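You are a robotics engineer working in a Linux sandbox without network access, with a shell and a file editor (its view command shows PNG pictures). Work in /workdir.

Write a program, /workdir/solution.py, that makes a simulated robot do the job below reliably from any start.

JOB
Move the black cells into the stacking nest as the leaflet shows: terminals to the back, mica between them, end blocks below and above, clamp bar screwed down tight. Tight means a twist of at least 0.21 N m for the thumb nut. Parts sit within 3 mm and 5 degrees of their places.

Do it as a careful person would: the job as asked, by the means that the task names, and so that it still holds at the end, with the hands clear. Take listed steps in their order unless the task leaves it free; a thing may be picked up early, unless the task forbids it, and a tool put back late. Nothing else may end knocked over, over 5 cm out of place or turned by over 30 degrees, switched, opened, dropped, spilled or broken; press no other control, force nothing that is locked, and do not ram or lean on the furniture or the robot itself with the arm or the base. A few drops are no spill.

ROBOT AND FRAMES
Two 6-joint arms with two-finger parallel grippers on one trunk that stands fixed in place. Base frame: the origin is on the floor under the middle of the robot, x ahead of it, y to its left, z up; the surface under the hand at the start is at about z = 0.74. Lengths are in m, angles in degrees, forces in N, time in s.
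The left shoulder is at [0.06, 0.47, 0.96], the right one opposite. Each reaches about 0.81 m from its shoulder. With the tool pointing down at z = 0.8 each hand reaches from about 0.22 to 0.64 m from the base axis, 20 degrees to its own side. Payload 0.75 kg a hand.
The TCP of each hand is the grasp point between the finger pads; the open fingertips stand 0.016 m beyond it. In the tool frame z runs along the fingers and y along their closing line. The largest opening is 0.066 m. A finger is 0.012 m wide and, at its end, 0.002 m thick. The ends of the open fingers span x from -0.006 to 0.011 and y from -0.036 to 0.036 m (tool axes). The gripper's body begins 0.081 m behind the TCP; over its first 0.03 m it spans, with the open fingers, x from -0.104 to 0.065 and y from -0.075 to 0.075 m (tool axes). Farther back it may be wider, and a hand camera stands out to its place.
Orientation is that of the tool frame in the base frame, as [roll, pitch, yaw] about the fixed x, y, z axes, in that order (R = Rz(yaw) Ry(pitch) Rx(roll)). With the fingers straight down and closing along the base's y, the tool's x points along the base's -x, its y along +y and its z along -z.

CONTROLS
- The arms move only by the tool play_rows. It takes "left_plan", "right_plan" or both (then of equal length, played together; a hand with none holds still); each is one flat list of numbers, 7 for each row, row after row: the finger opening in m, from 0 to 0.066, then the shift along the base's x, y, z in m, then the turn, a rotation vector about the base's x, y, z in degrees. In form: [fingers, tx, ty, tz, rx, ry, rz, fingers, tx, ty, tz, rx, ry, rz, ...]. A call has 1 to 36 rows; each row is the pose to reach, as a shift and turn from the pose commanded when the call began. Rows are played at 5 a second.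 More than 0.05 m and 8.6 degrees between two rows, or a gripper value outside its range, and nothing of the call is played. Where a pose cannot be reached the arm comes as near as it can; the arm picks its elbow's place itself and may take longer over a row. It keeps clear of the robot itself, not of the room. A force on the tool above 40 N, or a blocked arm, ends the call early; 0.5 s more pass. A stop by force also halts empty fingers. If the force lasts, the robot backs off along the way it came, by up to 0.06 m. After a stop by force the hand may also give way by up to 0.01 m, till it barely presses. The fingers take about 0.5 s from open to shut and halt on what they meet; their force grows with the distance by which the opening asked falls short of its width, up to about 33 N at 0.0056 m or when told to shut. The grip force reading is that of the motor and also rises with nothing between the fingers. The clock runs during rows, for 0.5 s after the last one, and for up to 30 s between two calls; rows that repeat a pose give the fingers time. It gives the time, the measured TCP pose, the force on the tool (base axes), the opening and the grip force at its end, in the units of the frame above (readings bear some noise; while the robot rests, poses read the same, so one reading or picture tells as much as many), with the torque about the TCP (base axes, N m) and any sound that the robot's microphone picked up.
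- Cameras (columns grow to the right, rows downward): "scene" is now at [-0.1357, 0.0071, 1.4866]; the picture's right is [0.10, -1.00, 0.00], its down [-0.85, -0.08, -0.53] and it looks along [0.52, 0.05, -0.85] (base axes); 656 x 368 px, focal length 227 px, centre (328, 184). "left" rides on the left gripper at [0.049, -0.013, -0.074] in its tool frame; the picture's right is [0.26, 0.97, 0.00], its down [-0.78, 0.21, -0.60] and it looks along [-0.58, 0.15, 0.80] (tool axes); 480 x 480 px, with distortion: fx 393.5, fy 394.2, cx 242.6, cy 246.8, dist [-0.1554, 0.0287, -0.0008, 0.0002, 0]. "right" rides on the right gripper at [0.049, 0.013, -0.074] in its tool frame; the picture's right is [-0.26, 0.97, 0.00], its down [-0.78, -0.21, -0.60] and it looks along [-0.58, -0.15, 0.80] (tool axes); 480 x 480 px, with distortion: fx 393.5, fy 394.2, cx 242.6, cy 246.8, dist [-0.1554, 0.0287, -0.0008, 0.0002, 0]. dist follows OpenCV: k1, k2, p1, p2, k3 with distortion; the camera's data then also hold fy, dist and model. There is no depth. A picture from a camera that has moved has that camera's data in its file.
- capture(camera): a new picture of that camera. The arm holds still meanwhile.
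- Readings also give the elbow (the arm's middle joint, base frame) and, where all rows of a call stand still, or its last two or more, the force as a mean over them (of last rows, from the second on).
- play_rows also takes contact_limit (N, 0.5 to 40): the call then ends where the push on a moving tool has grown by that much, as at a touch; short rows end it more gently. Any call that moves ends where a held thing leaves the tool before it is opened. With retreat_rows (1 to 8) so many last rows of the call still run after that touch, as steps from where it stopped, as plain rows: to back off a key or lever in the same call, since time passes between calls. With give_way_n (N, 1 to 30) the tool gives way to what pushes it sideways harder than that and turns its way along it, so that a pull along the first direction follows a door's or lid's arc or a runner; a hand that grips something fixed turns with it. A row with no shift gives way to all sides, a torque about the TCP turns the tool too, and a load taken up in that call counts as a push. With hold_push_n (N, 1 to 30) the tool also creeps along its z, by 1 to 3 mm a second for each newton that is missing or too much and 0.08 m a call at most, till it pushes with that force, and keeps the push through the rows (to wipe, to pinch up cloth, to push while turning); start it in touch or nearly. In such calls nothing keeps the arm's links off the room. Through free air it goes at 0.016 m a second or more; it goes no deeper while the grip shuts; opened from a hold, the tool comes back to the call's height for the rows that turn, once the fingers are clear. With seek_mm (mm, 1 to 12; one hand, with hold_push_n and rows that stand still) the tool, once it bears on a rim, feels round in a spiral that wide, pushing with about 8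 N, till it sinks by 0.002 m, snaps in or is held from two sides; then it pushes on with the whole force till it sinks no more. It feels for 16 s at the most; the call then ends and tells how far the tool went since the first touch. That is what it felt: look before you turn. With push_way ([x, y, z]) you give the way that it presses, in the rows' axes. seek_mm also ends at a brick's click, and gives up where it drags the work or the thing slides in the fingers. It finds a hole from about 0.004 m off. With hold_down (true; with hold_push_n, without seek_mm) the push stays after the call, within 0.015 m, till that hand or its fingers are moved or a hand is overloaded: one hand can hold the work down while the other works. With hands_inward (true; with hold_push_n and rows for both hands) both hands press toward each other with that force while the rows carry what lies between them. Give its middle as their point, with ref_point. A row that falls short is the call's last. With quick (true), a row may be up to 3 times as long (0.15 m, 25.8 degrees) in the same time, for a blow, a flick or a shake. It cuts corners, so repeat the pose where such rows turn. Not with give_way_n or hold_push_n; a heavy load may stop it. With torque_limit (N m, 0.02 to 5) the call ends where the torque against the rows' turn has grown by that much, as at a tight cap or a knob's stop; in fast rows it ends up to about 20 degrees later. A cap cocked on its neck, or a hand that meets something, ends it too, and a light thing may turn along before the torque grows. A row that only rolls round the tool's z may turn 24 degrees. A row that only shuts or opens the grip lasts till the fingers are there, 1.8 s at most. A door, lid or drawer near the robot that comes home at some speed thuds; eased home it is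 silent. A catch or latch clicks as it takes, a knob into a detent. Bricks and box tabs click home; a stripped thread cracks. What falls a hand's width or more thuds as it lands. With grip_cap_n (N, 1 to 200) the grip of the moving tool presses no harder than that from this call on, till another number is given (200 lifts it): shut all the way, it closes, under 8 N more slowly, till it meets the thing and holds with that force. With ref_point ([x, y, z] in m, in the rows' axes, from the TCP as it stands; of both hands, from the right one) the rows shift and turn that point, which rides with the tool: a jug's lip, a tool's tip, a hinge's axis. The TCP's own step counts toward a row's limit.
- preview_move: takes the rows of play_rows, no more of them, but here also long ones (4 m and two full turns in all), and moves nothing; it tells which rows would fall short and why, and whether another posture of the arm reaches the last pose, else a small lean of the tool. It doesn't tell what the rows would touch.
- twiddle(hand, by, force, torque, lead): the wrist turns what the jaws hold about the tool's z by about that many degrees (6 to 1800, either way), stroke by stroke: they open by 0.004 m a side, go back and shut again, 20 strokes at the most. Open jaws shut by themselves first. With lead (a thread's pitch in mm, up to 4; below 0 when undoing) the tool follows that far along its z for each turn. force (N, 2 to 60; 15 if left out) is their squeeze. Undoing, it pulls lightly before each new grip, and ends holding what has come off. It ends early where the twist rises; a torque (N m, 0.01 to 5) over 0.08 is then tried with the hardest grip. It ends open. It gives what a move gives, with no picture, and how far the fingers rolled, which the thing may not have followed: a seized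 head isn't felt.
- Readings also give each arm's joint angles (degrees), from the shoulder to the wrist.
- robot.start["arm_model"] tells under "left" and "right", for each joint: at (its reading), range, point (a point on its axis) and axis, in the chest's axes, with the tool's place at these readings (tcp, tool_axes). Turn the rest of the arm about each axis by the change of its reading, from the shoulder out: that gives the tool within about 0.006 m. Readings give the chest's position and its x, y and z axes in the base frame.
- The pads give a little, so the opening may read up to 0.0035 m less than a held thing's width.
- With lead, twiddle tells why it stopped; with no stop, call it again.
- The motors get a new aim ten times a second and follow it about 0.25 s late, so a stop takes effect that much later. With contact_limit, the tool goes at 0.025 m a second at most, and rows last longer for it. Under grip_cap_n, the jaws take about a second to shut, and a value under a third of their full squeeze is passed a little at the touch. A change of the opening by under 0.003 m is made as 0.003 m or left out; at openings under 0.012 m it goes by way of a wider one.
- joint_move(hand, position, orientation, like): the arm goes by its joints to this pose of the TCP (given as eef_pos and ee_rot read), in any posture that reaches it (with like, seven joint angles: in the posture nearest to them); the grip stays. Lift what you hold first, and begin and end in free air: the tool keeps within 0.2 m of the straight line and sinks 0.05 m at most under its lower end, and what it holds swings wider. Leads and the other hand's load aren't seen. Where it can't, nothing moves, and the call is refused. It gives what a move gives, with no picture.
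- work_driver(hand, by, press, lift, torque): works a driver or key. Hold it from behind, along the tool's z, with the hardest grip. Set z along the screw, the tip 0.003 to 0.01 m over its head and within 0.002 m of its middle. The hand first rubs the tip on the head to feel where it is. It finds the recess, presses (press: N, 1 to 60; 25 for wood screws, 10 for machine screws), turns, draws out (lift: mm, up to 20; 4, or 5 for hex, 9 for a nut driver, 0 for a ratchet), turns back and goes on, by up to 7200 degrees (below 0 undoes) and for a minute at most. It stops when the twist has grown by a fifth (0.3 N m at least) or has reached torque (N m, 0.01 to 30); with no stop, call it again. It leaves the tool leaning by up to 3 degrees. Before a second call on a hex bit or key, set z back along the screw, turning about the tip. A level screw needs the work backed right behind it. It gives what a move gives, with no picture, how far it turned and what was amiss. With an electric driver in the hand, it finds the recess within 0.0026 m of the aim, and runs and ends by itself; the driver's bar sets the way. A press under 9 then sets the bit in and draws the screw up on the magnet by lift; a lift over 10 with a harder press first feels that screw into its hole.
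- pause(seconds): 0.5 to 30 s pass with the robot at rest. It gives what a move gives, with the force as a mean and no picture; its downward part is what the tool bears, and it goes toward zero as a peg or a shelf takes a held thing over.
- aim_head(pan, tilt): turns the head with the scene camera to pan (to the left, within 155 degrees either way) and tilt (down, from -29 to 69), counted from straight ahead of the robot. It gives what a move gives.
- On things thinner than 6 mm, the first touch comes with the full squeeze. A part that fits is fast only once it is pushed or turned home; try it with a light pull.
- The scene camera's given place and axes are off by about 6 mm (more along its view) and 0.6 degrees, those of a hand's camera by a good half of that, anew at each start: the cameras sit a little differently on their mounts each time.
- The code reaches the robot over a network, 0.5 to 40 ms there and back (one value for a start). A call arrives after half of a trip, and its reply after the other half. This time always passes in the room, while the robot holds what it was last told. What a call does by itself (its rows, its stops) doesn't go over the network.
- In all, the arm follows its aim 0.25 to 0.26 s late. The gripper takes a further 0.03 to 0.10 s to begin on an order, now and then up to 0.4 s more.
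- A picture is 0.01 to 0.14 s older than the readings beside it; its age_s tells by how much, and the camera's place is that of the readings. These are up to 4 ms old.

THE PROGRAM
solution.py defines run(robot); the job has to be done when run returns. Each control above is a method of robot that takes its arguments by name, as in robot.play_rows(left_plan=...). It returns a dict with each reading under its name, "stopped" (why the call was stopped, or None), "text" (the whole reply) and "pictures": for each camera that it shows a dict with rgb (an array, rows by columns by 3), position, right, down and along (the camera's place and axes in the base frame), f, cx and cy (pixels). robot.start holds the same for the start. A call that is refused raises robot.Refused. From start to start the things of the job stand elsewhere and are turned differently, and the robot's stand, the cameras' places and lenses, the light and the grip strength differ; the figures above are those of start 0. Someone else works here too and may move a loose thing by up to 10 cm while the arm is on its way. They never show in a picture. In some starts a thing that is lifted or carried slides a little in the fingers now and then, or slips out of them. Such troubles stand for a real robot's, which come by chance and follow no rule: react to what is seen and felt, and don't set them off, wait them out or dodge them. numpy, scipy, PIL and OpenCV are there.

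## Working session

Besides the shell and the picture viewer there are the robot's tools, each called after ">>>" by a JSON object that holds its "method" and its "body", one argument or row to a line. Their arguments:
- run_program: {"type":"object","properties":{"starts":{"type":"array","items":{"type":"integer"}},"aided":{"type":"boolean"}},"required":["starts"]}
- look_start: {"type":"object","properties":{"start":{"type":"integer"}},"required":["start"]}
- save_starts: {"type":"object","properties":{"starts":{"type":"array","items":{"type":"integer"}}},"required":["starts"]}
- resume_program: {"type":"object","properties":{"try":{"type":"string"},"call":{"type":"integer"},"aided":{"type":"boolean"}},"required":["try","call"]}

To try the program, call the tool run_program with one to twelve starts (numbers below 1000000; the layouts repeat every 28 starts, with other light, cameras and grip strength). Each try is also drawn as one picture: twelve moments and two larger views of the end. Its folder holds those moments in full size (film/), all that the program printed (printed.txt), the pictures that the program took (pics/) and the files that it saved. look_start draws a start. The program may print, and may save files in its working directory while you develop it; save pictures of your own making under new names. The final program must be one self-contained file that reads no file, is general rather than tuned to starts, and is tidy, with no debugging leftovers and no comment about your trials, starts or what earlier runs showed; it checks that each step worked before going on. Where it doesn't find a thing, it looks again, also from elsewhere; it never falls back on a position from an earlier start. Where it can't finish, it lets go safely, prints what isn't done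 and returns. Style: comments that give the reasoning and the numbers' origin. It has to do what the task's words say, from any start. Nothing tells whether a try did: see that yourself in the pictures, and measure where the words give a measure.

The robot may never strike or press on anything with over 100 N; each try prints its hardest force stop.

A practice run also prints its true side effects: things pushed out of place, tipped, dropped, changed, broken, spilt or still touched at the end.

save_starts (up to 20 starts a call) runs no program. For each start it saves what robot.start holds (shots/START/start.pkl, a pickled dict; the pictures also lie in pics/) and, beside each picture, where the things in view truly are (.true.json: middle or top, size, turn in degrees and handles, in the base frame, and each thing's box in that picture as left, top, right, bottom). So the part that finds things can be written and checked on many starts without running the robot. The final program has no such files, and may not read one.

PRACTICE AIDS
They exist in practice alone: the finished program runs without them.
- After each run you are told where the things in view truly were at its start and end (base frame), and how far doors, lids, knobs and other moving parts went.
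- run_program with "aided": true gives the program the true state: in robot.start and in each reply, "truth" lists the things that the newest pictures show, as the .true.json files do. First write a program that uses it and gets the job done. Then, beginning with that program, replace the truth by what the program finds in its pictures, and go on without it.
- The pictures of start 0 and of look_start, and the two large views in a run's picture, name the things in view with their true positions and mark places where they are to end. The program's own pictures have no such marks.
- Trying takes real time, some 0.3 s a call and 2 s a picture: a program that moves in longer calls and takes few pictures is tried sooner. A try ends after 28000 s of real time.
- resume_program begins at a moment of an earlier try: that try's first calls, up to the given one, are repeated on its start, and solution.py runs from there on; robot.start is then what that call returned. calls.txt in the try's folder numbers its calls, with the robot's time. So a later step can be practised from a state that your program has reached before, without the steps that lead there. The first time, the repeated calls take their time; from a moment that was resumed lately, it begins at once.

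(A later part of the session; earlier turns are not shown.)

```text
      head block [-0.1, -0.7, 27.0, -0.0, 0.4, -0.4] 0 0
  look243 c1052 scene fix 718/779 d=[ 3.5  0.4 -6.1 -0.1  0.1  0. ]
    missing []
CHECKPOINT 16 call 1052 t=1769.7,2241.1 cpu=444
  look244 c1054 right fix 315/339 d=[ 0.2 -0.4 -0.5 -0.   0.  -0.1] | 50/60 d=[ 0.   0.2  0.  -0.1  0.  -0. ]
    nut [0.0, -96.8, 166.6, -0.1, 0.0, -0.0] 0.7692307692307693
  look245 c1058 right fix 334/354 d=[ 0.2 -0.1 -0.2  0.   0.   0. ] | 56/65 d=[-0.   0.2 -0.  -0.1 -0.  -0. ]
    nut [-0.0, -96.8, 166.5, -0.1, -0.0, -0.0] 0.8
    STOP F[0.2, 0.4, 0.6] T[-0.04, -0.15, -0.22] stopped in row 13 (right hand): the torque grew by the amount asked; the commanded pose is now the measured one
    stroke 0 0 F[1.5, 0.4, 0.9] T[-0.09, 0.26, 0.08]  [ 3.7 -4.1 -0.7] 9 22
  look246 c1068 right fix 330/354 d=[-0.3 -0.4  0.1 -0.   0.  -0. ] | 54/65 d=[ 0.   0.2  0.1 -0.1 -0.  -0. ]
    nut [0.0, -96.8, 166.4, -0.1, -0.0, -0.0] 0.7714285714285715
    STOP F[-7.2, -6.2, 0.1] T[0.02, -0.05, -0.29] stopped in row 8 (right hand): the force on the tool passed its limit at 40 N (the readings are from after the stop); the commanded pose is now the measured one
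    stroke 1 5 F[6.4, 4.8, -0.8] T[0.01, 0.33, 0.19]  [8.3 1.5 0.6] 8 22
  look247 c1077 right fix 334/354 d=[-0.  -0.1 -0.1  0.   0.   0. ] | 54/65 d=[ 0.1  0.2  0.  -0.1 -0.  -0. ]
    nut [0.1, -96.8, 166.4, -0.1, -0.0, -0.0] 0.7714285714285715
    stroke 2 4 F[8.5, 4.3, -2.2] T[0.09, 0.27, 0.48]  [ 4.9 -4.6 -0.5] 10 22
    stroke 3 3 F[7.9, 3.2, -3.2] T[0.05, 0.32, 0.44]  [ 4.7 -5.1 -0.4] 10 22
    stroke 4 2 F[8.2, 4.2, -2.2] T[-0.03, 0.22, 0.39]  [ 4.8 -4.2 -0.1] 10 22
  look248 c1092 right fix 340/359 d=[-0.1 -0.1 -0.4 -0.  -0.  -0. ] | 54/68 d=[-0.   0.1  0.  -0.  -0.  -0. ]
    nut [-0.0, -96.9, 166.5, -0.0, -0.0, -0.0] 0.7397260273972602
    twists [0.38, 0.19, 0.09, 0.33, 0.54, 0.54, 0.51]
    stroke 5 1 F[28.7, 22.5, -10.7] T[0.22, -0.11, 0.51]  [7.  4.4 0.2] 7 22
CHECKPOINT 16 call 1102 t=1769.7,2326.0 cpu=447
Done: the stack is built and clamped.

start 81: the program ran to its end; ended at 1669 s after 798 calls; force stops 0; side effects: none; picture: runs/038_start81/film.png
truly, at the start (base frame, m): end block middle [0.307, -0.292, 0.756], turned -90.0 degrees; black cell middle [0.335, 0.107, 0.763], turned -90.0 degrees; mica strip middle [0.294, -0.486, 0.751], turned -91.0 degrees; black cell middle [0.421, 0.107, 0.763], turned 90.0 degrees; mica strip middle [0.39, -0.315, 0.751], turned -90.0 degrees; black cell middle [0.515, 0.107, 0.763], turned -90.0 degrees; mica strip middle [0.385, -0.488, 0.751], turned -92.0 degrees; black cell middle [0.335, 0.28, 0.763], turned -90.0 degrees; mica strip middle [0.491, -0.31, 0.751], turned -81.0 degrees; black cell middle [0.425, 0.28, 0.763], turned -90.0 degrees; mica strip middle [0.47, -0.487, 0.751], turned -95.0 degrees; black cell middle [0.511, 0.28, 0.763], turned 90.0 degrees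; end block middle [0.642, -0.274, 0.746], turned -120.0 degrees; clamp bar middle [0.319, -0.095, 0.746], turned -88.0 degrees; thumb nut middle [0.26, -0.104, 0.749], turned 45.0 degrees; thumb nut middle [0.265, -0.169, 0.749], turned -135.0 degrees
truly, at the end (base frame, m): end block middle [0.43, -0.1, 0.878], turned -90.0 degrees; black cell middle [0.432, -0.099, 0.781], turned -90.0 degrees; mica strip middle [0.431, -0.099, 0.806], turned -90.0 degrees; black cell middle [0.432, -0.099, 0.848], turned -90.0 degrees; mica strip middle [0.43, -0.099, 0.857], turned -90.0 degrees; black cell middle [0.432, -0.099, 0.831], turned -90.0 degrees; mica strip middle [0.429, -0.099, 0.84], turned -90.0 degrees; black cell middle [0.433, -0.099, 0.798], turned -90.0 degrees; black cell middle [0.432, -0.1, 0.814], turned -90.0 degrees; mica strip middle [0.431, -0.099, 0.789], turned 90.0 degrees; black cell middle [0.432, -0.101, 0.865], turned -90.0 degrees; end block middle [0.429, -0.1, 0.768], turned -90.0 degrees; clamp bar middle [0.431, -0.099, 0.891], turned -90.0 degrees; thumb nut middle [0.43, -0.003, 0.906], turned -14.0 degrees; thumb nut middle [0.43, -0.197, 0.906], turned 165.0 degrees; blue tube plug middle [0.488, 0.685, 0.747], turned -90.0 degrees
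0
    stroke 3 0 F[1.7, 0.3, -0.2] T[-0.01, -0.16, 0.06]  [ 0.2  1.  -0.7] 30 30
    stroke 4 0 F[2.7, 1.0, -0.2] T[-0.03, -0.04, 0.06]  [ 0.  -0.5 -0.5] 30 30
  look188 c720 right fix 547/599 d=[-0.1  0.1  0.2  0.  -0.   0. ] | 47/47 d=[ 0.1  0.1  0.  -0.   0.   0. ]
    nut [0.1, -96.9, 170.9, -0.0, 0.0, 0.0] 0.9038461538461539
    stroke 5 0 F[1.6, 1.3, -0.5] T[0.16, -0.16, 0.03]  [-0.2  2.1 -0.8] 30 30
    stroke 6 0 F[3.5, 2.1, 0.7] T[-0.04, -0.29, 0.05]  [ 0.1 -1.2 -0.7] 30 30
    stroke 7 0 F[1.0, 1.2, 0.0] T[0.04, -0.24, 0.03]  [-0.2  1.1 -0.6] 30 30
    stroke 8 0 F[1.3, 2.2, -2.0] T[0.12, -0.27, 0.05]  [-0.1  1.  -0.7] 30 30
  look189 c741 right fix 540/598 d=[-0.2  0.   0.  -0.  -0.  -0. ] | 50/51 d=[ 0.   0.1  0.1 -0.   0.  -0. ]
    nut [0.0, -96.9, 168.5, -0.0, 0.0, -0.0] 0.8928571428571429
    stroke 9 0 F[3.2, 2.8, -0.3] T[0.0, 0.2, 0.04]  [-0.2  2.4 -1. ] 30 30
    stroke 10 0 F[2.1, 1.3, 1.0] T[0.02, 0.22, 0.02]  [ 0.2 -0.6 -0.7] 30 30
    stroke 11 0 F[1.3, 1.1, 0.3] T[-0.05, -0.31, 0.08]  [-0.2  2.6 -0.7] 30 30
    STOP F[-1.0, -0.1, 3.8] T[-0.08, -0.07, -0.22] stopped in row 5 (right hand): the torque grew by the amount asked; the commanded pose is now the measured one
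    stroke 12 0 F[4.0, 3.1, 0.3] T[-0.29, 0.08, 0.02]  [-0.2 -0.1 -0.4] 3 30
  look190 c761 right fix 532/602 d=[ 0.   0.  -0.1  0.  -0.  -0. ] | 49/49 d=[ 0.   0.1  0.  -0.   0.  -0. ]
    nut [0.0, -96.9, 166.6, -0.0, 0.0, -0.0] 0.9074074074074074
    stroke 13 5 F[6.7, 3.0, 0.1] T[0.24, -0.09, 0.48]  [6.8 6.  0.3] 10 30
  look191 c768 right fix 524/596 d=[ 0.  -0.1 -0.  -0.  -0.   0. ] | 47/48 d=[ 0.   0.1  0.   0.  -0.   0. ]
    nut [0.0, -96.9, 166.6, 0.0, -0.0, 0.0] 0.8867924528301887
    stroke 14 4 F[4.2, 2.2, -4.9] T[0.29, -0.18, 0.5]  [ 6.7  4.2 -0. ] 9 30
  look192 c775 right fix 529/608 d=[ 0.   0.1  0.1 -0.  -0.  -0. ] | 48/50 d=[ 0.   0.1  0.1  0.  -0.   0. ]
    nut [0.0, -96.9, 166.6, 0.0, -0.0, 0.0] 0.8727272727272727
    stroke 15 3 F[-3.3, -3.3, 0.5] T[0.15, 0.02, 0.37]  [ 1.1  0.5 -0.3] 10 30
    stroke 16 2 F[-3.4, -1.9, 1.6] T[-0.08, 0.12, 0.38]  [ 0.5  0.7 -0.8] 10 30
  look193 c787 right fix 527/592 d=[-0.3 -0.1 -0.4 -0.   0.  -0. ] | 50/50 d=[ 0.1  0.2 -0.1 -0.  -0.   0. ]
    nut [0.1, -96.8, 166.5, -0.0, -0.0, 0.0] 0.9090909090909091
    twists [0.5, 0.42, 0.27, 0.22, 0.25, 0.48, 0.5]
    stroke 17 1 F[-3.3, 0.1, 2.0] T[0.06, -0.21, 0.5]  [ 2.   3.4 -0.5] 6 30
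CHECKPOINT 16 call 797 t=864.0,1664.3 cpu=268
Done: the stack is built and clamped.

start 83: the program ran to its end; ended at 1722 s after 821 calls; force stops 0; side effects: none; picture: runs/038_start83/film.png
truly, at the start (base frame, m): end block middle [0.329, -0.036, 0.756], turned -79.0 degrees; black cell middle [0.385, 0.357, 0.763], turned -90.0 degrees; mica strip middle [0.348, -0.229, 0.751], turned -93.0 degrees; black cell middle [0.471, 0.357, 0.763], turned 90.0 degrees; mica strip middle [0.417, -0.052, 0.751], turned -91.0 degrees; black cell middle [0.565, 0.357, 0.763], turned -90.0 degrees; mica strip middle [0.425, -0.235, 0.751], turned -89.0 degrees; black cell middle [0.385, 0.53, 0.763], turned -90.0 degrees; mica strip middle [0.523, -0.059, 0.751], turned -88.0 degrees; black cell middle [0.475, 0.53, 0.763], turned -90.0 degrees; mica strip middle [0.627, -0.231, 0.751], turned -91.0 degrees; black cell middle [0.561, 0.53, 0.763], turned 90.0 degrees; end block middle [0.61, -0.059, 0.756], turned -101.0 degrees; clamp bar middle [0.37, 0.149, 0.746], turned -85.0 degrees; thumb nut middle [0.311, 0.115, 0.749], turned 57.0 degrees; thumb nut middle [0.296, 0.359, 0.749], turned 1.0 degrees
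truly, at the end (base frame, m): end block middle [0.48, 0.151, 0.768], turned 90.0 degrees; black cell middle [0.482, 0.151, 0.781], turned -90.0 degrees; mica strip middle [0.481, 0.15, 0.806], turned 90.0 degrees; black cell middle [0.482, 0.151, 0.848], turned -90.0 degrees; mica strip middle [0.479, 0.15, 0.789], turned 90.0 degrees; black cell middle [0.482, 0.151, 0.831], turned -90.0 degrees; mica strip middle [0.481, 0.15, 0.823], turned 90.0 degrees; black cell middle [0.481, 0.15, 0.798], turned -90.0 degrees; mica strip middle [0.48, 0.15, 0.84], turned -90.0 degrees; black cell middle [0.482, 0.149, 0.814], turned -90.0 degrees; mica strip middle [0.48, 0.149, 0.857], turned 90.0 degrees; black cell middle [0.481, 0.151, 0.865], turned -90.0 degrees; end block middle [0.48, 0.15, 0.878], turned 90.0 degrees; clamp bar middle [0.479, 0.149, 0.891], turned -90.0 degrees; thumb nut middle [0.48, 0.053, 0.906], turned -134.0 degrees; thumb nut middle [0.48, 0.247, 0.906], turned -75.0 degrees
.9, 172.8, 0.0, -0.0, -0.0] 0.7209302325581395
    stroke 5 0 F[-6.6, 4.2, 1.4] T[0.0, -0.12, 0.09]  [0.6 1.  1.1] 22 22
    stroke 6 0 F[-6.6, 5.2, 1.0] T[0.05, -0.14, 0.08]  [0.1 0.2 1.1] 22 22
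    stroke 7 0 F[-6.7, 4.7, 1.1] T[0.08, -0.17, 0.13]  [ 0.  -0.1  1.2] 22 22
    stroke 8 0 F[-7.6, 7.3, 1.3] T[-0.17, -0.17, 0.1]  [0.9 0.9 1. ] 22 22
  look204 c750 left fix 93/109 d=[ 0.1  0.1 -0.   0.   0.  -0. ] | 25/37 d=[-0.   0.  -0.1  0.  -0.  -0. ]
    nut [-0.0, -97.0, 170.9, 0.0, -0.0, -0.0] 0.5952380952380952
    stroke 9 0 F[-9.0, 6.1, 2.1] T[-0.07, -0.14, 0.01]  [0.8 0.7 0.9] 22 22
    stroke 10 0 F[-8.0, 5.9, 0.3] T[-0.19, -0.14, 0.07]  [-0.   0.2  0.8] 22 22
    stroke 11 0 F[-6.9, 5.0, 0.3] T[0.1, -0.17, 0.07]  [0.4 0.  0.9] 22 22
    stroke 12 0 F[-8.6, 7.1, 1.4] T[0.06, -0.17, 0.06]  [1.7 2.1 1. ] 22 22
  look205 c767 left fix 94/110 d=[ 0.3 -0.3  0.  -0.  -0.  -0.1] | 33/41 d=[-0.1  0.1 -0.   0.  -0.  -0. ]
    nut [-0.1, -96.9, 169.0, 0.0, -0.0, -0.0] 0.717391304347826
    stroke 13 0 F[-5.9, 3.9, 1.0] T[0.06, -0.17, 0.08]  [1.3 1.4 0.8] 22 22
    stroke 14 0 F[-6.5, 4.4, 0.5] T[0.03, -0.13, 0.08]  [0.8 0.9 0.9] 22 22
    stroke 15 0 F[-5.6, 3.8, 0.3] T[0.01, -0.12, 0.07]  [1.6 1.6 0.9] 22 22
    STOP F[1.5, -0.5, 0.6] T[-0.17, 0.1, -0.19] stopped in row 16 (left hand): the torque grew by the amount asked; the commanded pose is now the measured one
    stroke 16 0 F[-2.1, 1.5, 0.6] T[0.16, -0.31, 0.19]  [0.1 0.8 0.1] 12 22
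  look206 c786 left fix 63/79 d=[-0.1  0.3 -0.   0.1  0.   0. ] | 46/55 d=[-0.1  0.   0.  -0.  -0.  -0. ]
    nut [-0.1, -97.0, 167.4, -0.0, -0.0, -0.0] 0.7666666666666667
    stroke 17 5 F[4.3, -5.7, -0.4] T[0.14, 0.01, 0.39]  [ 0.2  0.5 -0.2] 10 22
    stroke 18 4 F[3.8, -5.3, -0.1] T[-0.02, 0.13, 0.32]  [ 0.9  0.2 -0.3] 10 22
    stroke 19 3 F[-18.6, 16.7, 8.7] T[0.38, 0.08, 0.36]  [-6.8  6.3 -0.2] 10 22
  look207 c802 left fix 60/77 d=[-0.1 -0.  -0.1 -0.   0.1 -0. ] | 41/53 d=[-0.  0.  0. -0. -0. -0.]
    nut [-0.0, -97.0, 167.4, -0.0, -0.0, -0.0] 0.7068965517241379
    stroke 20 2 F[-17.1, 13.6, 9.5] T[0.44, 0.06, 0.33]  [-6.3  6.6 -0.5] 10 22
  look208 c809 left fix 64/81 d=[ 0.2 -0.2 -0.1 -0.  -0.  -0. ] | 44/56 d=[-0.  0.  0. -0. -0. -0.]
    nut [-0.0, -97.0, 167.4, -0.0, -0.0, -0.0] 0.7213114754098361
    twists [0.31, 0.2, 0.17, 0.35, 0.49, 0.34, 0.28]
    stroke 21 1 F[3.6, -4.7, 1.0] T[-0.02, 0.05, 0.28]  [ 1.   1.4 -0.3] 7 22
CHECKPOINT 16 call 820 t=1716.3,969.7 cpu=230
Done: the stack is built and clamped.
```

```bash
cd /workdir && for d in runs/038_*; do echo == $d; grep -n -i -E "trouble|twists|missing|STOP F.*force|slid|again|dropped|caught" $d/printed.txt | cut -c1-200 | head -40; done
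```

```text
== runs/038_start61
70:    missing []
528:    twists [0.23, 0.24, 0.43, 0.5, 0.33, 0.24, 0.2]
556:    caught
605:    twists [0.4, 0.1, 0.31, 0.51, 0.45, 0.34, 0.17]
== runs/038_start64
70:    missing []
516:    caught
525:    caught
573:    twists [0.41, 0.43, 0.33, 0.25, 0.07, 0.31, 0.54]
649:    twists [0.41, 0.32, 0.23, 0.33, 0.54, 0.42, 0.41]
== runs/038_start72
71:    missing []
549:    twists [0.19, 0.22, 0.44, 0.36, 0.27, 0.16, 0.15]
611:    twists [0.31, 0.28, 0.19, 0.46, 0.45, 0.38, 0.21]
== runs/038_start74
70:    missing []
430:    caught
448:    caught
458:    caught
467:    caught
575:    twists [0.52, 0.52, 0.36, 0.26, 0.25, 0.47, 0.48]
638:    twists [0.38, 0.38, 0.2, 0.38, 0.66, 0.26, 0.38]
== runs/038_start77
71:    missing []
534:    twists [0.13, 0.27, 0.47, 0.43, 0.31, 0.19, 0.16]
574:    caught
583:    caught
664:    twists [0.16, 0.22, 0.32, 0.44, 0.35, 0.26, 0.42]
== runs/038_start78
109:    missing []
611:    caught
622:    caught
690:    twists [0.17, 0.05, 0.32, 0.36, 0.27, 0.2, 0.08]
722:    caught
775:    twists [0.24, 0.14, 0.36, 0.39, 0.32, 0.21, 0.15]
== runs/038_start80
69:    missing []
101:    caught
133:    caught
136:Trouble: no free way for the left arm
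142:    STOP F[-2.6, 1.3, 2.5] T[0.1, -0.49, 0.27] stopped in row 21 (left hand): the force on the tool passed its limit at 41 N (the readings are from after the stop); the commanded pose is now the m
143:Trouble: the left arm was stopped on its way: stopped in row 21 (left hand): the force on the tool passed its limit at 41 N (the readings are from after the stop); the commanded pose is now the me
178:    missing []
203:Trouble: a block isn't where it was
229:    missing []
320:Trouble: stopped while lifting the cell: stopped in row 6 (left hand): the held thing left the tool; the commanded pose is now the measured one
343:    missing []
415:    caught
486:Trouble: the right arm was stopped on its way: stopped in row 5 (right hand): the held thing left the tool; the commanded pose is now the measured one
508:    missing []
699:    caught
758:    twists [0.29, 0.42, 0.4, 0.36, 0.56, 0.62, 0.44]
833:    twists [0.1, 0.07, 0.11, 0.1, 0.12, 0.08, 0.08]
848:    twists [0.1, 0.07, 0.11, 0.1, 0.12, 0.08, 0.08, 0.13, 0.08, 0.05, 0.09, 0.1, 0.05, 0.06]
857:    STOP F[-4.5, -3.9, -2.4] T[0.0, -0.14, -0.45] stopped in row 9 (right hand): the force on the tool passed its limit at 40 N (the readings are from after the stop); the commanded pose is now th
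861:    STOP F[2.7, 2.9, -6.0] T[0.13, -0.27, -0.3] stopped in row 6 (right hand): the force on the tool passed its limit at 40 N (the readings are from after the stop); the commanded pose is now the 
865:    STOP F[4.6, 4.1, -6.9] T[0.07, 0.01, 0.02] stopped in row 8 (right hand): the force on the tool passed its limit at 40 N (the readings are from after the stop); the commanded pose is now the m
866:Trouble: stopped while tightening a nut: stopped in row 8 (right hand): the force on the tool passed its limit at 40 N (the readings are from after the stop); the commanded pose is now the measure
884:    missing []
894:    STOP F[-7.2, -6.2, 0.1] T[0.02, -0.05, -0.29] stopped in row 8 (right hand): the force on the tool passed its limit at 40 N (the readings are from after the stop); the commanded pose is now th
903:    twists [0.38, 0.19, 0.09, 0.33, 0.54, 0.54, 0.51]
== runs/038_start81
153:    missing ['nut']
523:Trouble: stopped while lifting the block: stopped in row 5 (right hand): the held thing left the tool; the commanded pose is now the measured one
544:    missing []
667:    twists [0.43, 0.37, 0.25, 0.17, 0.4, 0.53, 0.4]
741:    twists [0.5, 0.42, 0.27, 0.22, 0.25, 0.48, 0.5]
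== runs/038_start83
93:    missing []
175:Trouble: the left arm was stopped on its way: stopped in row 21 (left hand): the held thing left the tool; the commanded pose is now the measured one
201:    missing []
449:Trouble: the fingers didn't get the mica
472:    missing []
665:    twists [0.48, 0.37, 0.3, 0.17, 0.28, 0.52, 0.42]
735:    twists [0.31, 0.2, 0.17, 0.35, 0.49, 0.34, 0.28]
== runs/038_start86
71:    missing []
557:    twists [0.25, 0.22, 0.44, 0.44, 0.19, 0.25, 0.39]
637:    twists [0.38, 0.48, 0.42, 0.28, 0.19, 0.52, 0.45]
```

```bash
cd /workdir && cat src/h_handle.py src/i_screw.py
```

```text
# ---------------------------------------------------------------------------
# Handling: taking a part, setting it into its seat, laying it down.
# ---------------------------------------------------------------------------
def off(arm, goal):
    """How far the tool is from a pose, in mm and degrees."""
    return abs(between(arm.tool, goal) / spread(1, 1))


def check(stopped, doing):
    if stopped:
        raise Trouble(f"stopped while {doing}: {stopped}")


def come_over(bench, arm, goal, opening=None):
    """Bring the tool to a pose in free air, to about a millimetre sideways."""
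    if (off(arm, goal) > (15, 15, 25, 10, 10, 10)).any():
        bench.travel(arm, goal, opening)
    else:
        check(arm.settle(goal, spread([0.7, 0.7, 3.5], [0.8, 0.8, 0.5]), opening=opening), "taking aim")


def take(bench, plan, parts):
    """Take the handiest of these parts and lift it. Returns the arm."""
    _, part, arm, grip = plan.choose(parts, bench.arms)
    if part is None:
        raise Trouble(f"no {plan.kind} is within reach")
    bench.use(arm)
    opening, height = jaws_for(part.kind), HOVER
    tool = reach_for(bench, arm, part, part.T, grip[None])[1][0]
    for n in range(7):
        come_over(bench, arm, raised(tool, height), opening)
        bench.look(arm, part, unsure=n == 0)
        moved = [other for other in bench.loose() if other is part and part.share < 0.45 or other.seen > 60 and other.share < 0.15]
        if moved:
            raise Trouble(f"a {moved[0].kind} isn't where it was")
        cost, (tool,) = reach_for(bench, arm, part, part.T, grip[None])
        if n == 0 or not np.isfinite(cost[0]):
            _, _, _, grip = plan.choose([part], [arm], near=arm.tool)
            if grip is None:
                raise Trouble(f"the {part.kind} can't be taken as it lies")
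            tool = reach_for(bench, arm, part, part.T, grip[None])[1][0]
        say('take', part.kind, arm.name, describe(part.T, tool), 'off', off(arm, tool))  # DEV
        if n and (off(arm, tool) < (1.2 + 0.2 * n, 2.5, 40, 2, 2, 2)).all():
            break
        height = 20 * MM
    # Where the finger ends have to go down to what the part lies on, they are to touch it.
    touch = tool[2, 3] - (part.T @ grip)[2, 3] > 0.5 * MM
    goal = raised(tool, -1.5 * MM * touch)
    for n in range(7):                  # each move ends a little differently, the more so the farther the arm is stretched
        check(arm.move(goal, pace=0.5, free=not touch), f"reaching for the {part.kind}")
        if (off(arm, tool) < np.multiply((2.5, 2.5, 1.2 if touch else 2.0, 2, 2, 2), max(1, n / 2))).all():
            break
    say('at grip', u(between(tool, arm.tool)), 'touch', touch, force(arm))  # DEV
    if off(arm, tool)[2] > 5:
        raise Trouble(f"the fingers didn't get down beside the {part.kind}")
    arm.fingers(0.0, 4)
    say('opening', arm.opening, arm.reply[arm.name + '_grip_force'])  # DEV
    if not -4 * MM < arm.opening - part.size[0] < 13 * MM:
        raise Trouble(f"the fingers didn't get the {part.kind}")
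    if part.kind == "nut":              # it is round: its x is taken to run along the closing line
        part.T = part.T @ turn("z", heading(arm.tool @ turn("z", 90)) - heading(part.T))
    arm.held, part.taken_at = part, arm.tool
    part.T = inv(arm.tool) @ part.T
    check(bench.rise(arm, 35 * MM), f"lifting the {part.kind}")
    look_at_held(bench, arm, unsure=True)
    return arm


def holds(arm):
    return arm.held is not None and arm.opening > arm.held.size[0] - 5 * MM


def look_at_held(bench, arm, unsure=False):
    """Measure the part in the hand: it may have slid."""
    part = arm.held
    bench.look(arm, part, unsure)
    say('held', describe(np.eye(4), inv(part.T)), 'at', rel(bench, arm.tool @ part.T), arm.opening)  # DEV
    if not holds(arm):
        raise Trouble(f"the {part.kind} has slipped out")


def let_go(bench, arm, T, sd, clear):
    """Open the fingers, see that the part lies about at T, and rise to the height clear."""
    part = arm.held
    arm.fingers(min(0.066, arm.opening + 10 * MM), 3)
    arm.held, part.T, part.sd = None, T, sd
    check(bench.rise(arm, 12 * MM), "leaving a part")
    bench.look(arm, part)
    say('rests', rel(bench, part.T), round(part.share, 2))  # DEV
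    check(bench.rise(arm, max(clear - arm.tool[2, 3], 15 * MM)), "leaving a part")


def lower(arm, way, led=False):
    """Lower the tool slowly along a row of poses, or till something bears it. After nine of them the way is corrected.

    led: guides or studs hold the part, so the tool stays where they have put it sideways."""
    for _ in range(len(way) // 9 + 3):
        above = arm.tool[2, 3] - way[:, 2, 3]
        ahead = shift(*(arm.tool - way[abs(above).argmin()])[:2, 3] * led) @ way[above > 2.5 * MM][:9]
        # The joints' friction reads up to 5 N here, rubbing on the guides as much again.
        if not len(ahead) or arm.follow(arm.angles(ahead), pace=0.4, free=False) or arm.borne > 13:
            break
        say('  lower', u(between(ahead[-1], arm.tool)), force(arm))  # DEV


def lay_down(bench, plan, arm):
    """Lay the held part where it is best taken anew, else where it came from."""
    part = arm.held
    cost, (tool,) = plan.to_spot(arm, part, inv(part.T)[None])
    T = (tool if np.isfinite(cost[0]) else part.taken_at) @ part.T
    say('lay', part.kind, rel(bench, T), cost)  # DEV
    for n in range(4):
        come_over(bench, arm, raised(T @ inv(part.T), 12 * MM if n else HOVER))
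        look_at_held(bench, arm)
        if (off(arm, T @ inv(part.T)) < (2, 2, 40, 2, 2, 1.5)).all():
            break
    lower(arm, T[None] @ inv(part.T))
    say('laid', rel(bench, arm.tool @ part.T), force(arm))  # DEV
    let_go(bench, arm, bench.resting(part, arm.tool @ part.T), ROUGHLY, 0)


def set_in(bench, plan, arm, tries):
    """Lower the held part to its seat and let go. Where the grip won't do for that, the part stays in the hand.

    The more tries there have been, the more readily a poor grip is put up with."""
    part, slab = arm.held, plan.kind in STACK
    rim = bench.T[2, 3] + (GUIDE_TOP if slab else STUD_TOP)
    corners = np.array(list(itertools.product((-0.5, 0.5), (-0.5, 0.5), (-0.5,)))) * part.size
    # The guides' flare takes up 3 mm; the holes of bar and nuts have less than 1 mm to spare.
    within = (1.2, 1.2, 0.7) if slab else (0.6, 0.6, 0.35 if plan.kind == "bar" else 180)
    planned, catches = None, 0
    for n in range(12):
        if planned is None or (abs(between(planned, inv(part.T)) / spread(2.5, 2)) > 1).any():
            planned = inv(part.T)
            (cost,), (angles,), (fall,) = plan.to_seat(arm, planned[None])
            say('to seat', round(cost, 1), angles, 'fall', round(fall * 1000))  # DEV
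            if cost == np.inf or cost > LIFT + 1 and cost > plan.to_spot(arm, part, planned[None])[0][0] + 1 + tries:
                return
            entry = plan.over_seat(angles, 1.0)[0]
            entry = raised(entry, rim - apply(entry, corners)[:, 2].min())
        come_over(bench, arm, raised(entry, (6 if n else 14) * MM) @ inv(part.T))
        look_at_held(bench, arm)
        error = abs(between(arm.tool @ part.T, entry) / spread(1, 1))
        if n == 0 or (error[[0, 1, 5]] > np.multiply(within, 1 + 0.15 * n)).any() or error[3:5].max() > 2:
            continue
        # First just past the rim: a part that catches there only turns in the fingers, and a corner stays up.
        grip, top = inv(part.T), entry[2, 3] - plan.seat[2, 3]
        way = np.concatenate([plan.over_seat(angles, h) for h in np.linspace(top, fall, int((top - fall) / (5 * MM)) + 2)])
        depths = rim - (way[:, 2, :3] @ corners.T).max(1) - way[:, 2, 3]
        inside = min(np.searchsorted(depths, (12 if slab else 5) * MM), len(way) - 1)
        lower(arm, way[:inside + 1] @ grip)
        look_at_held(bench, arm)
        T = arm.tool @ part.T
        say('entered', round(1000 * (rim - apply(T, corners)[:, 2].max())), round(1000 * depths[inside]), u(between(way[inside], T)))  # DEV
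        if rim - apply(T, corners)[:, 2].max() > 0.35 * depths[inside] and abs(T - way[inside])[:2, 3].max() < 5 * MM:
            lower(arm, way[inside:] @ grip, led=True)
            if arm.tool[2, 3] < (way[-1] @ grip)[2, 3] + (15 if slab else 8) * MM:
                break
        say('caught')  # DEV
        check(arm.move(raised(arm.tool, rim + 8 * MM - apply(arm.tool @ part.T, corners)[:, 2].min()), pace=0.5, free=False),
              "backing out")
        catches += 1
        if catches == 4:                # a new grip is likelier to help than a fifth try
            return
    else:
        return
    say('release', rel(bench, arm.tool @ part.T), force(arm), 'room', bench.room(arm, arm.q, bench.obstacles(), arm.opening) * 1000, arm.q)  # DEV
    let_go(bench, arm, plan.seat @ turn("z", angles[4]), spread([1, 1, 3], [2, 2, 1]), bench.T[2, 3] + 0.2)


# ---------------------------------------------------------------------------
# Screwing a nut down: stroke by stroke, the hand turning about the stud.
# ---------------------------------------------------------------------------
NUT_SET, NUT_HOME = 174.5 * MM, 166 * MM                # height of a nut's middle on the stud's end, and on the bar
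PITCH = 1.25 * MM                       # M8
TIGHT, WRIST_FRICTION = 0.21, 0.07      # N m; the second is what a turn in free air reads
STROKE_STEP = 6                         # degrees between the poses of a stroke
NUT_JAWS = 44 * MM


def stroke_for(bench, nut):
    """The arm and its grips along the longest clockwise stroke, of half a turn at most, that it can make with ease."""
    best = (-np.inf, None, None)
    for arm, lean in itertools.product(bench.arms, range(-45, 46, 3)):
        grips = make_grips("nut", [0], [lean], [0], skews=range(540, 0, -STROKE_STEP))[0]
        tools = pose(nut.T[:3, 3]) @ grips
        cost = np.maximum(*(strain(bench, arm, raised(tools, h), bench.obstacles(nut), NUT_JAWS) for h in (0, 15 * MM)))
        for count in range(7, 32, 4):
            worst = np.lib.stride_tricks.sliding_window_view(cost, count).max(1)
            merit, first = np.log(count) - worst.min() - 0.01 * abs(lean), worst.argmin()
            if merit > best[0]:
                best = (merit, arm, grips[first:first + count])
    if best[1] is None:
        raise Trouble("a nut on its stud is out of reach")
    return best[1:]


def screw_down(bench, nut):
    """Turn a nut that sits on its stud down on the bar, and tighten it."""
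    _, y, z = apply(inv(bench.T), nut.T[:3, 3])
    nut.T = bench.T @ shift(0, np.sign(y) * STUD_Y, z)
    arm, grips = stroke_for(bench, nut)

    def tools(some, height=0.0):
        return raised(pose(nut.T[:3, 3]) @ grips[some], height)

    def look():
        """Measure how far down the nut is; in all other ways the stud holds it."""
        before, nut.sd = nut.T, spread([0.3, 0.3, 2], 0.2)
        bench.look(arm, nut)
        say('nut', rel(bench, nut.T), nut.share)  # DEV
        nut.T = raised(before, nut.T[2, 3] - before[2, 3])

    def expect(there):
        if not there:
            nut.placed = False
            raise Trouble("a nut isn't on its stud")

    bench.use(arm)
    for height in (25 * MM, 15 * MM):
        come_over(bench, arm, tools(0, height), NUT_JAWS)
        look()
    expect(nut.share > 0.3)
    firm, twists = 0, []                # how many strokes of the final tightening are left, and what they have read
    for n in range(int(1.5 * (NUT_SET - NUT_HOME) / PITCH * 360 / STROKE_STEP / (len(grips) - 1)) + 12):
        check(arm.settle(tools(0), spread([1.2, 1.2, 2.2], 2), pace=0.5), "reaching for a nut")
        arm.fingers(0.0, 3)
        expect(abs(arm.opening - nut.size[0]) < 5 * MM)
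        # The hand bears down by a millimetre, so that the thread takes.
        gripped, path = apply(arm.tool, TIP), arm.angles(tools(slice(1, None), min(arm.tool[2, 3] - tools(0)[2, 3], 2 * MM) - MM))
        if not firm:
            stopped = arm.follow(path, free=False, torque_limit=TIGHT + 0.04)
        elif firm > 1:
            # The pads slip round the nut at 0.3 to 0.5 N m, so this can't strip the thread. Brisk strokes get the most out of them.
            stopped = arm.follow(path[:10], pace=2, free=False, quick=True)
        else:                           # by single steps over one of the nut's twelve corners, to read the twist that it holds
            for q in path[:7]:
                check(arm.follow(q[None], pace=0.3, free=False), "tightening a nut")
                twists.append(arm.reply[arm.name + "_torque"][2])
            stopped, nut.tight = None, sorted(twists)[-2] > TIGHT + WRIST_FRICTION
            say('twists', twists)  # DEV
        # On a nut that has come home one pad may slip and the other roll the hand off sideways.
        held_up = stopped or np.linalg.norm(apply(arm.tool, TIP) - gripped) > 7 * MM
        reached = np.linalg.norm(arm.angles(tools(slice(None))) - arm.q, axis=1).argmin()
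        say('stroke', n, firm, force(arm)[:80], (apply(arm.tool, TIP) - gripped) * 1000, reached, len(path))  # DEV
        arm.fingers(NUT_JAWS, 2)
        if nut.tight:
            break
        nut.T = raised(nut.T, -PITCH * STROKE_STEP * reached / 360 * (not firm))
        if held_up:
            check(bench.rise(arm, 15 * MM), "leaving a nut")
        check(arm.follow(arm.angles(tools(slice(reached, None, -1), 15 * MM if held_up else MM))), "turning back")
        if held_up or n % 4 == 0:
            look()
        if firm:
            firm -= 1
        elif held_up and nut.T[2, 3] < BENCH_Z + (NUT_HOME + NUT_SET) / 2:     # higher up it would be cocked
            firm = 5
    check(bench.rise(arm, 20 * MM), "leaving a nut")
    if not nut.tight:
        raise Trouble("a nut doesn't get tight")
```

```bash
cd /workdir && cat src/j_job.py src/e_arm.py
```

```text
# ---------------------------------------------------------------------------
# The job, in the leaflet's order.
# ---------------------------------------------------------------------------
def seats(bench):
    """Each part's kind and the pose in which it is let go."""
    kinds = STACK + ["bar"]
    tops = NEST_FLOOR + np.cumsum([SIZE[kind][2] for kind in kinds])
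    return ([(kind, bench.T @ shift(z=top - SIZE[kind][2] / 2)) for kind, top in zip(kinds, tops)]
            + [("nut", bench.T @ shift(0, y, NUT_SET)) for y in (STUD_Y, -STUD_Y)])


def next_seat(bench, kind):
    return [seat for other, seat in seats(bench) if other == kind][sum(p.placed and p.kind == kind for p in bench.parts)]


def sits(part, kind, seat):
    """Whether the part is in this seat. Guides and studs hold it much closer than a picture tells."""
    if kind == "nut":                   # it may be anywhere on the thread
        seat = raised(seat, np.clip(part.T[2, 3] - seat[2, 3], NUT_HOME - NUT_SET, 0))
    steps = [between(seat @ turn("z", yaw), part.T) / spread([4, 4, 4.5], [6, 6, 10]) for yaw in TURNS[kind]]
    return part.kind == kind and abs(np.array(steps)).max(1).min() < 1


def bring(bench, parts, to_seat=True):
    """Bring one of these like parts to its seat, laying it down on the way where that is needed; or only lay it down."""
    kind = parts[0].kind
    seat = next_seat(bench, kind)
    for tries in range(4):
        plan = Plan(bench, kind, seat)
        arm = take(bench, plan, parts)
        part = arm.held
        if to_seat:
            set_in(bench, plan, arm, tries)
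        if not arm.held:
            if (part.share < 0.45 or not sits(part, kind, seat)) and not look_closely(bench, part):
                raise Trouble(f"the {kind} doesn't show in its seat")
            part.placed = sits(part, kind, seat)
        else:
            lay_down(bench, plan, arm)
        if part.placed or not to_seat:
            return
        parts = [part]
    raise Trouble(f"the {kind} didn't get to its seat")


def next_step(bench):
    """Do what comes next, by what is known of the bench. Returns False when nothing is left to do."""
    places = seats(bench)
    placed = [part for part in bench.parts if part.placed]
    slack = [part for part in placed if part.kind == "nut" and not part.tight]
    if slack:
        screw_down(bench, slack[0])
        return True
    if len(placed) == len(places):
        return False
    kind, seat = places[len(placed)]
    for part in bench.loose():
        if bench.in_the_nest(part):     # it has slipped, or was let go and hangs
            part.placed = look_closely(bench, part) and sits(part, kind, seat)
            if not part.placed:
                bring(bench, [part], part.kind == kind)
            return True
    # A nut behind the nest is only within reach over the empty nest, so it is brought to the front first.
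    behind = [nut for nut in bench.loose("nut") if apply(inv(bench.T), nut.T[:3, 3])[0] > 0]
    if behind and not placed:
        bring(bench, behind, to_seat=False)
    elif bench.loose(kind):
        bring(bench, bench.loose(kind))
    else:
        raise Trouble(f"no {kind} is to be found")
    return True


def get_clear(bench):
    """After a trouble: rise, and lay down what is still held."""
    for arm in bench.arms:
        if arm.parked:
            continue
        part = arm.held
        if not holds(arm):
            if part:
                arm.held, part.T = None, bench.resting(part, part.taken_at @ part.T)
            arm.fingers(max(arm.opening + 10 * MM, 40 * MM), 3)
        if bench.rise(arm, 40 * MM):    # the shoulder alone lifts the hand off whatever it rests on
            arm.follow([arm.q - (0, 3, 0, 0, 0, 0)], pace=0.5, free=False)
        if arm.held:
            look_at_held(bench, arm, unsure=True)
            lay_down(bench, Plan(bench, part.kind, next_seat(bench, part.kind)), arm)


def run(robot):
    robot = Counting(robot)  # DEV
    bench, troubles, shaken = Bench(robot), 0, False
    if RESUME: bench = restore(robot, RESUME)  # DEV
    while troubles < 25:
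        try:
            if bench.T is None:
                find_bench(bench)
                find_parts(bench, anew=False)
            elif shaken:
                get_clear(bench)
                find_parts(bench, anew=True)
            shaken = False
            checkpoint(bench, str(sum(part.placed for part in bench.parts)))  # DEV
            if STOP(bench): break  # DEV
            if not next_step(bench):
                break
        except (Trouble, robot.Refused) as trouble:
            print("Trouble:", trouble)
            troubles, shaken = troubles + 1, True
    dump()  # DEV
    try:
        if shaken and bench.T is not None:
            get_clear(bench)
        for arm in bench.arms:
            bench.park(arm)
    except (Trouble, robot.Refused) as trouble:
        print("Trouble:", trouble)
    left = [kind for kind, count in WANTED.items() if sum(part.kind == kind and part.placed for part in bench.parts) < count]
    if left or sum(part.tight for part in bench.parts) < 2:
        print("Not done: the nuts aren't both tight." + "".join(f" A {kind} isn't in place." for kind in left))
    else:
        print("Done: the stack is built and clamped.")


# ---------------------------------------------------------------------------
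# An arm: where it truly is, and how to bring it somewhere in spite of friction.
# ---------------------------------------------------------------------------
class Trouble(Exception):
    """A step didn't work out."""


class Arm:
    # The true angles (degrees) and the shoulder's place (m) differ from the readings by a part
    # that lasts through a start and one that changes with posture and load: their spreads.
    LASTING = np.r_[1.0, 1.5, 2.0, 3.0, 3.0, 4.0, 12 * MM, 12 * MM, 8 * MM]
    CHANGING = np.r_[0.15, 0.3, 0.4, 0.7, 0.7, 0.7, np.full(3, 1 * MM)]
    STILL = np.array([0.04, 0.12, 0.2, 0.15, 0.2, 0.15])    # a joint this near to its goal is left alone

    def __init__(self, robot, name):
        self.robot, self.name = robot, name
        self.side = 1 if name == "left" else -1
        self.shoulder = np.array([0.06, 0.47 * self.side, 0.96])
        self.error = np.zeros(18)
        self.doubt = np.diag(np.r_[self.LASTING, self.CHANGING] ** 2)
        # Friction and weight keep each joint off its aim: in row 0 when it has turned backward,
        # in row 1 when forward. These are learnt: slowly for all postures, quickly for the present one.
        self.usual_lag = np.array([[0.15, 0.45, 0.75, 0.15, 0.15, 0.2], [-0.15, 0.1, 0.0, -0.2, -0.2, -0.1]])
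        self.local_lag = np.zeros((2, 6))
        self.note(robot.start)
        self.anchor(np.full(6, -1))
        self.q_looked = self.q
        self.asked = self.opening
        self.told_mount = inv(self.read) @ Picture(robot.start["pictures"][name]).T
        self.mount = self.told_mount
        self.held, self.parked = None, False

    def note(self, reply):
        self.reply = reply
        self.read = pose(reply[self.name + "_eef_pos"],
                         Rotation.from_euler("xyz", reply[self.name + "_ee_rot"], degrees=True).as_matrix())
        self.q = backward(self.shoulder, self.read)[0]
        self.opening = reply[self.name + "_opening"]
        self.borne = reply[self.name + "_contact_force"][2]     # how hard something holds the tool up

    def links(self, q, error=None):
        error = self.error[:9] + self.error[9:] if error is None else error
        return forward(self.shoulder + error[6:], q + error[:6])

    @property
    def tool(self):
        """The tool's true pose, as well as it is known."""
        return self.links(self.q)[0][0]

    def angles(self, T, straightest=0.0):
        """The readings at which the tool truly is at these poses."""
        error = self.error[:9] + self.error[9:]
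        return backward(self.shoulder + error[6:], T, straightest) - error[:6]

    def expect(self):
        """The covariance of the tool's true pose before a new picture, and its slopes by the errors."""
        kept = 0.985 * np.exp(-np.linalg.norm(self.q - self.q_looked) / 100)
        keep = np.r_[np.ones(9), np.full(9, kept)]
        self.error, self.q_looked = self.error * keep, self.q
        self.doubt = self.doubt * np.outer(keep, keep) + np.diag(np.r_[np.zeros(9), (1 - kept ** 2) * self.CHANGING ** 2])
        error, here = self.error[:9] + self.error[9:], self.tool
        slopes = np.array([between(here, self.links(self.q, error + 1e-3 * d)[0][0]) / 1e-3 for d in np.eye(9)]).T
        slopes = np.c_[slopes, slopes]
        return slopes @ self.doubt @ slopes.T, slopes

    def learn(self, view, slopes):
        """Correct the errors by the tool's pose as a picture gave it (a Kalman step)."""
        gain = self.doubt @ slopes.T @ np.linalg.inv(view.doubt)
        for _ in range(2):
            self.error = self.error + gain @ between(self.tool, view.tool)
        self.doubt = self.doubt - gain @ (view.doubt - view.doubt_left) @ gain.T

    def lengths(self, path, mm, degrees):
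        """How many rows of that length the steps between rows of angles take."""
        tools = forward(self.shoulder, path)[0]
        steps = np.array([between(a, b) for a, b in zip(tools, tools[1:])]) / spread(mm, degrees)
        return np.maximum(np.linalg.norm(steps.reshape(-1, 2, 3), axis=2).max(1), abs(np.diff(path, axis=0)).max(1) / degrees)

    def play(self, aims, opening, **options):
        """Play rows of aimed angles, split where they are near the robot's limits. Returns why it stopped, or None."""
        path = np.vstack([self.aim, aims])
        lengths = self.lengths(path, 45, 8) / (3 if options.get("quick") else 1)
        aims = np.vstack([np.linspace(a, b, int(length) + 2)[1:] for a, b, length in zip(path, aims, lengths)])
        for some in np.array_split(aims, (len(aims) - 1) // 36 + 1):
            start = forward(self.shoulder, self.aim)[0][0]
            rows = [np.r_[np.clip(opening, 0, 0.066), between(start, T) / spread(1000, 1)] for T in forward(self.shoulder, some)[0]]
            self.note(self.robot.play_rows(**{self.name + "_plan": np.ravel(rows).tolist()}, **options))
            self.aim, self.asked, self.parked = some[-1], opening, False
            if self.reply["stopped"]:
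                return self.reply["stopped"]
        return None

    def lag(self, q, way):
        """Each joint's lag at these angles, after turning backward (0), forward (1) or in an unknown way (-1)."""
        tool = forward(self.shoulder, q * (0, 1, 1, 1, 1, 1))[0][0]
        load = np.sin(np.radians(q[1])) + 0.62 * np.sin(np.radians(q[1] + q[2])) + 0.2 * tool[0, 2]
        lags = self.usual_lag + self.local_lag
        lags[:, 1] += np.array([1.25, 0.3]) * load      # the shoulder's friction grows with the arm's leverage
        return np.where(way < 0, lags.mean(0), lags[way, np.arange(6)])

    def follow(self, path, opening=None, pace=1.0, free=True, **options):
        """Go through these rows of angles, easing in and out. free: nothing is expected to hold the tool back."""
        path = np.vstack([self.q, np.clip(path, LOWEST, HIGHEST)])
        done = np.r_[0, np.cumsum(self.lengths(path, 25 * pace, 7 * pace) + 1e-6)]
        count = int(np.ceil(done[-1] + min(2, done[-1])))
        speed = np.minimum(np.minimum(np.arange(count) + 1, count - np.arange(count)), 3)
        goals = np.array([np.interp(np.cumsum(speed) / speed.sum() * done[-1], done, joint) for joint in path.T]).T
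        self.local_lag *= np.exp(-(abs(np.diff(path, axis=0)).sum(0) / 5) ** 2)
        aims, aim, at, way = [], self.aim, self.q, np.full(6, -1)
        for goal in goals:
            moves = (abs(goal - at) > self.STILL) | ((way >= 0) & ((goal > at) == way))
            way = np.where(moves, goal > at, way)
            aim, at = np.where(moves, goal - self.lag(goal, way), aim), np.where(moves, goal, at)
            aims.append(aim)
        aims = np.maximum(aims + aims[-1:], LOWEST - 1)
        stopped = self.play(aims, self.asked if opening is None else opening, **options)
        if not stopped and abs(self.q - goals[-1]).max() > 12:
            stopped = "it fell short"
        LOG.append(dict(arm=self.name, goal=goals[-1], aim=self.aim, q=self.q, way=way, start=path[0], free=free, stopped=stopped, t=self.reply['t'], held=self.held and self.held.kind, force=self.reply[self.name+'_contact_force']))  # DEV
        if stopped:
            say('STOP', force(self))  # DEV
            self.anchor(way)
        elif free or self.borne < 6:
            moved = np.flatnonzero(way >= 0)
            surprise = np.clip(self.q - self.aim - self.lag(self.q, way), -1, 1)[moved]
            self.usual_lag[way[moved], moved] += 0.2 * surprise * free
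            self.local_lag[way[moved], moved] += 0.5 * surprise
        return stopped

    def anchor(self, way):
        """At the start and after a stop the robot's aim isn't known; a move by joints to the very spot sets it.

        High over the bench that move also turns the wrist back, should the robot have flipped it."""
        self.aim = np.clip(self.q - self.lag(self.q, way), LOWEST, HIGHEST)
        T = forward(self.shoulder, self.aim)[0][0]
        like = list(self.reply[self.name + "_joint angles"])
        if T[2, 3] > BENCH_Z + 0.22:
            like = like[:4] + self.aim[3:].tolist()
        try:
            self.note(self.robot.joint_move(hand=self.name, position=T[:3, 3].tolist(), like=like,
                                            orientation=Rotation.from_matrix(T[:3, :3]).as_euler("xyz", degrees=True).tolist()))
        except self.robot.Refused:      # then the aim is about where the arm stopped
            self.aim = self.q

    def line(self, goal, start=None, straightest=0.0):
        """Rows of angles along the straight way to a true pose."""
        start = self.tool if start is None else start
        step = between(start, goal)
        count = int(np.abs(step / spread(8, 3)).max()) + 1
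        return self.angles([nudged(start, step * (i + 1) / count) for i in range(count)], straightest)

    def move(self, goal, **options):
        return self.follow(self.line(goal), **options)

    def settle(self, goal, within, **options):
        """Move, up to three times, until the tool is within these bounds of a true pose. Returns why it stopped, or None."""
        for _ in range(3):
            stopped = (abs(between(self.tool, goal)) > within).any() and self.move(goal, **options)
            if stopped:
                return stopped
        return None

    def fingers(self, opening, rows=2):
        if self.play(np.array([self.aim] * rows), opening):
            self.anchor(np.full(6, -1))
```

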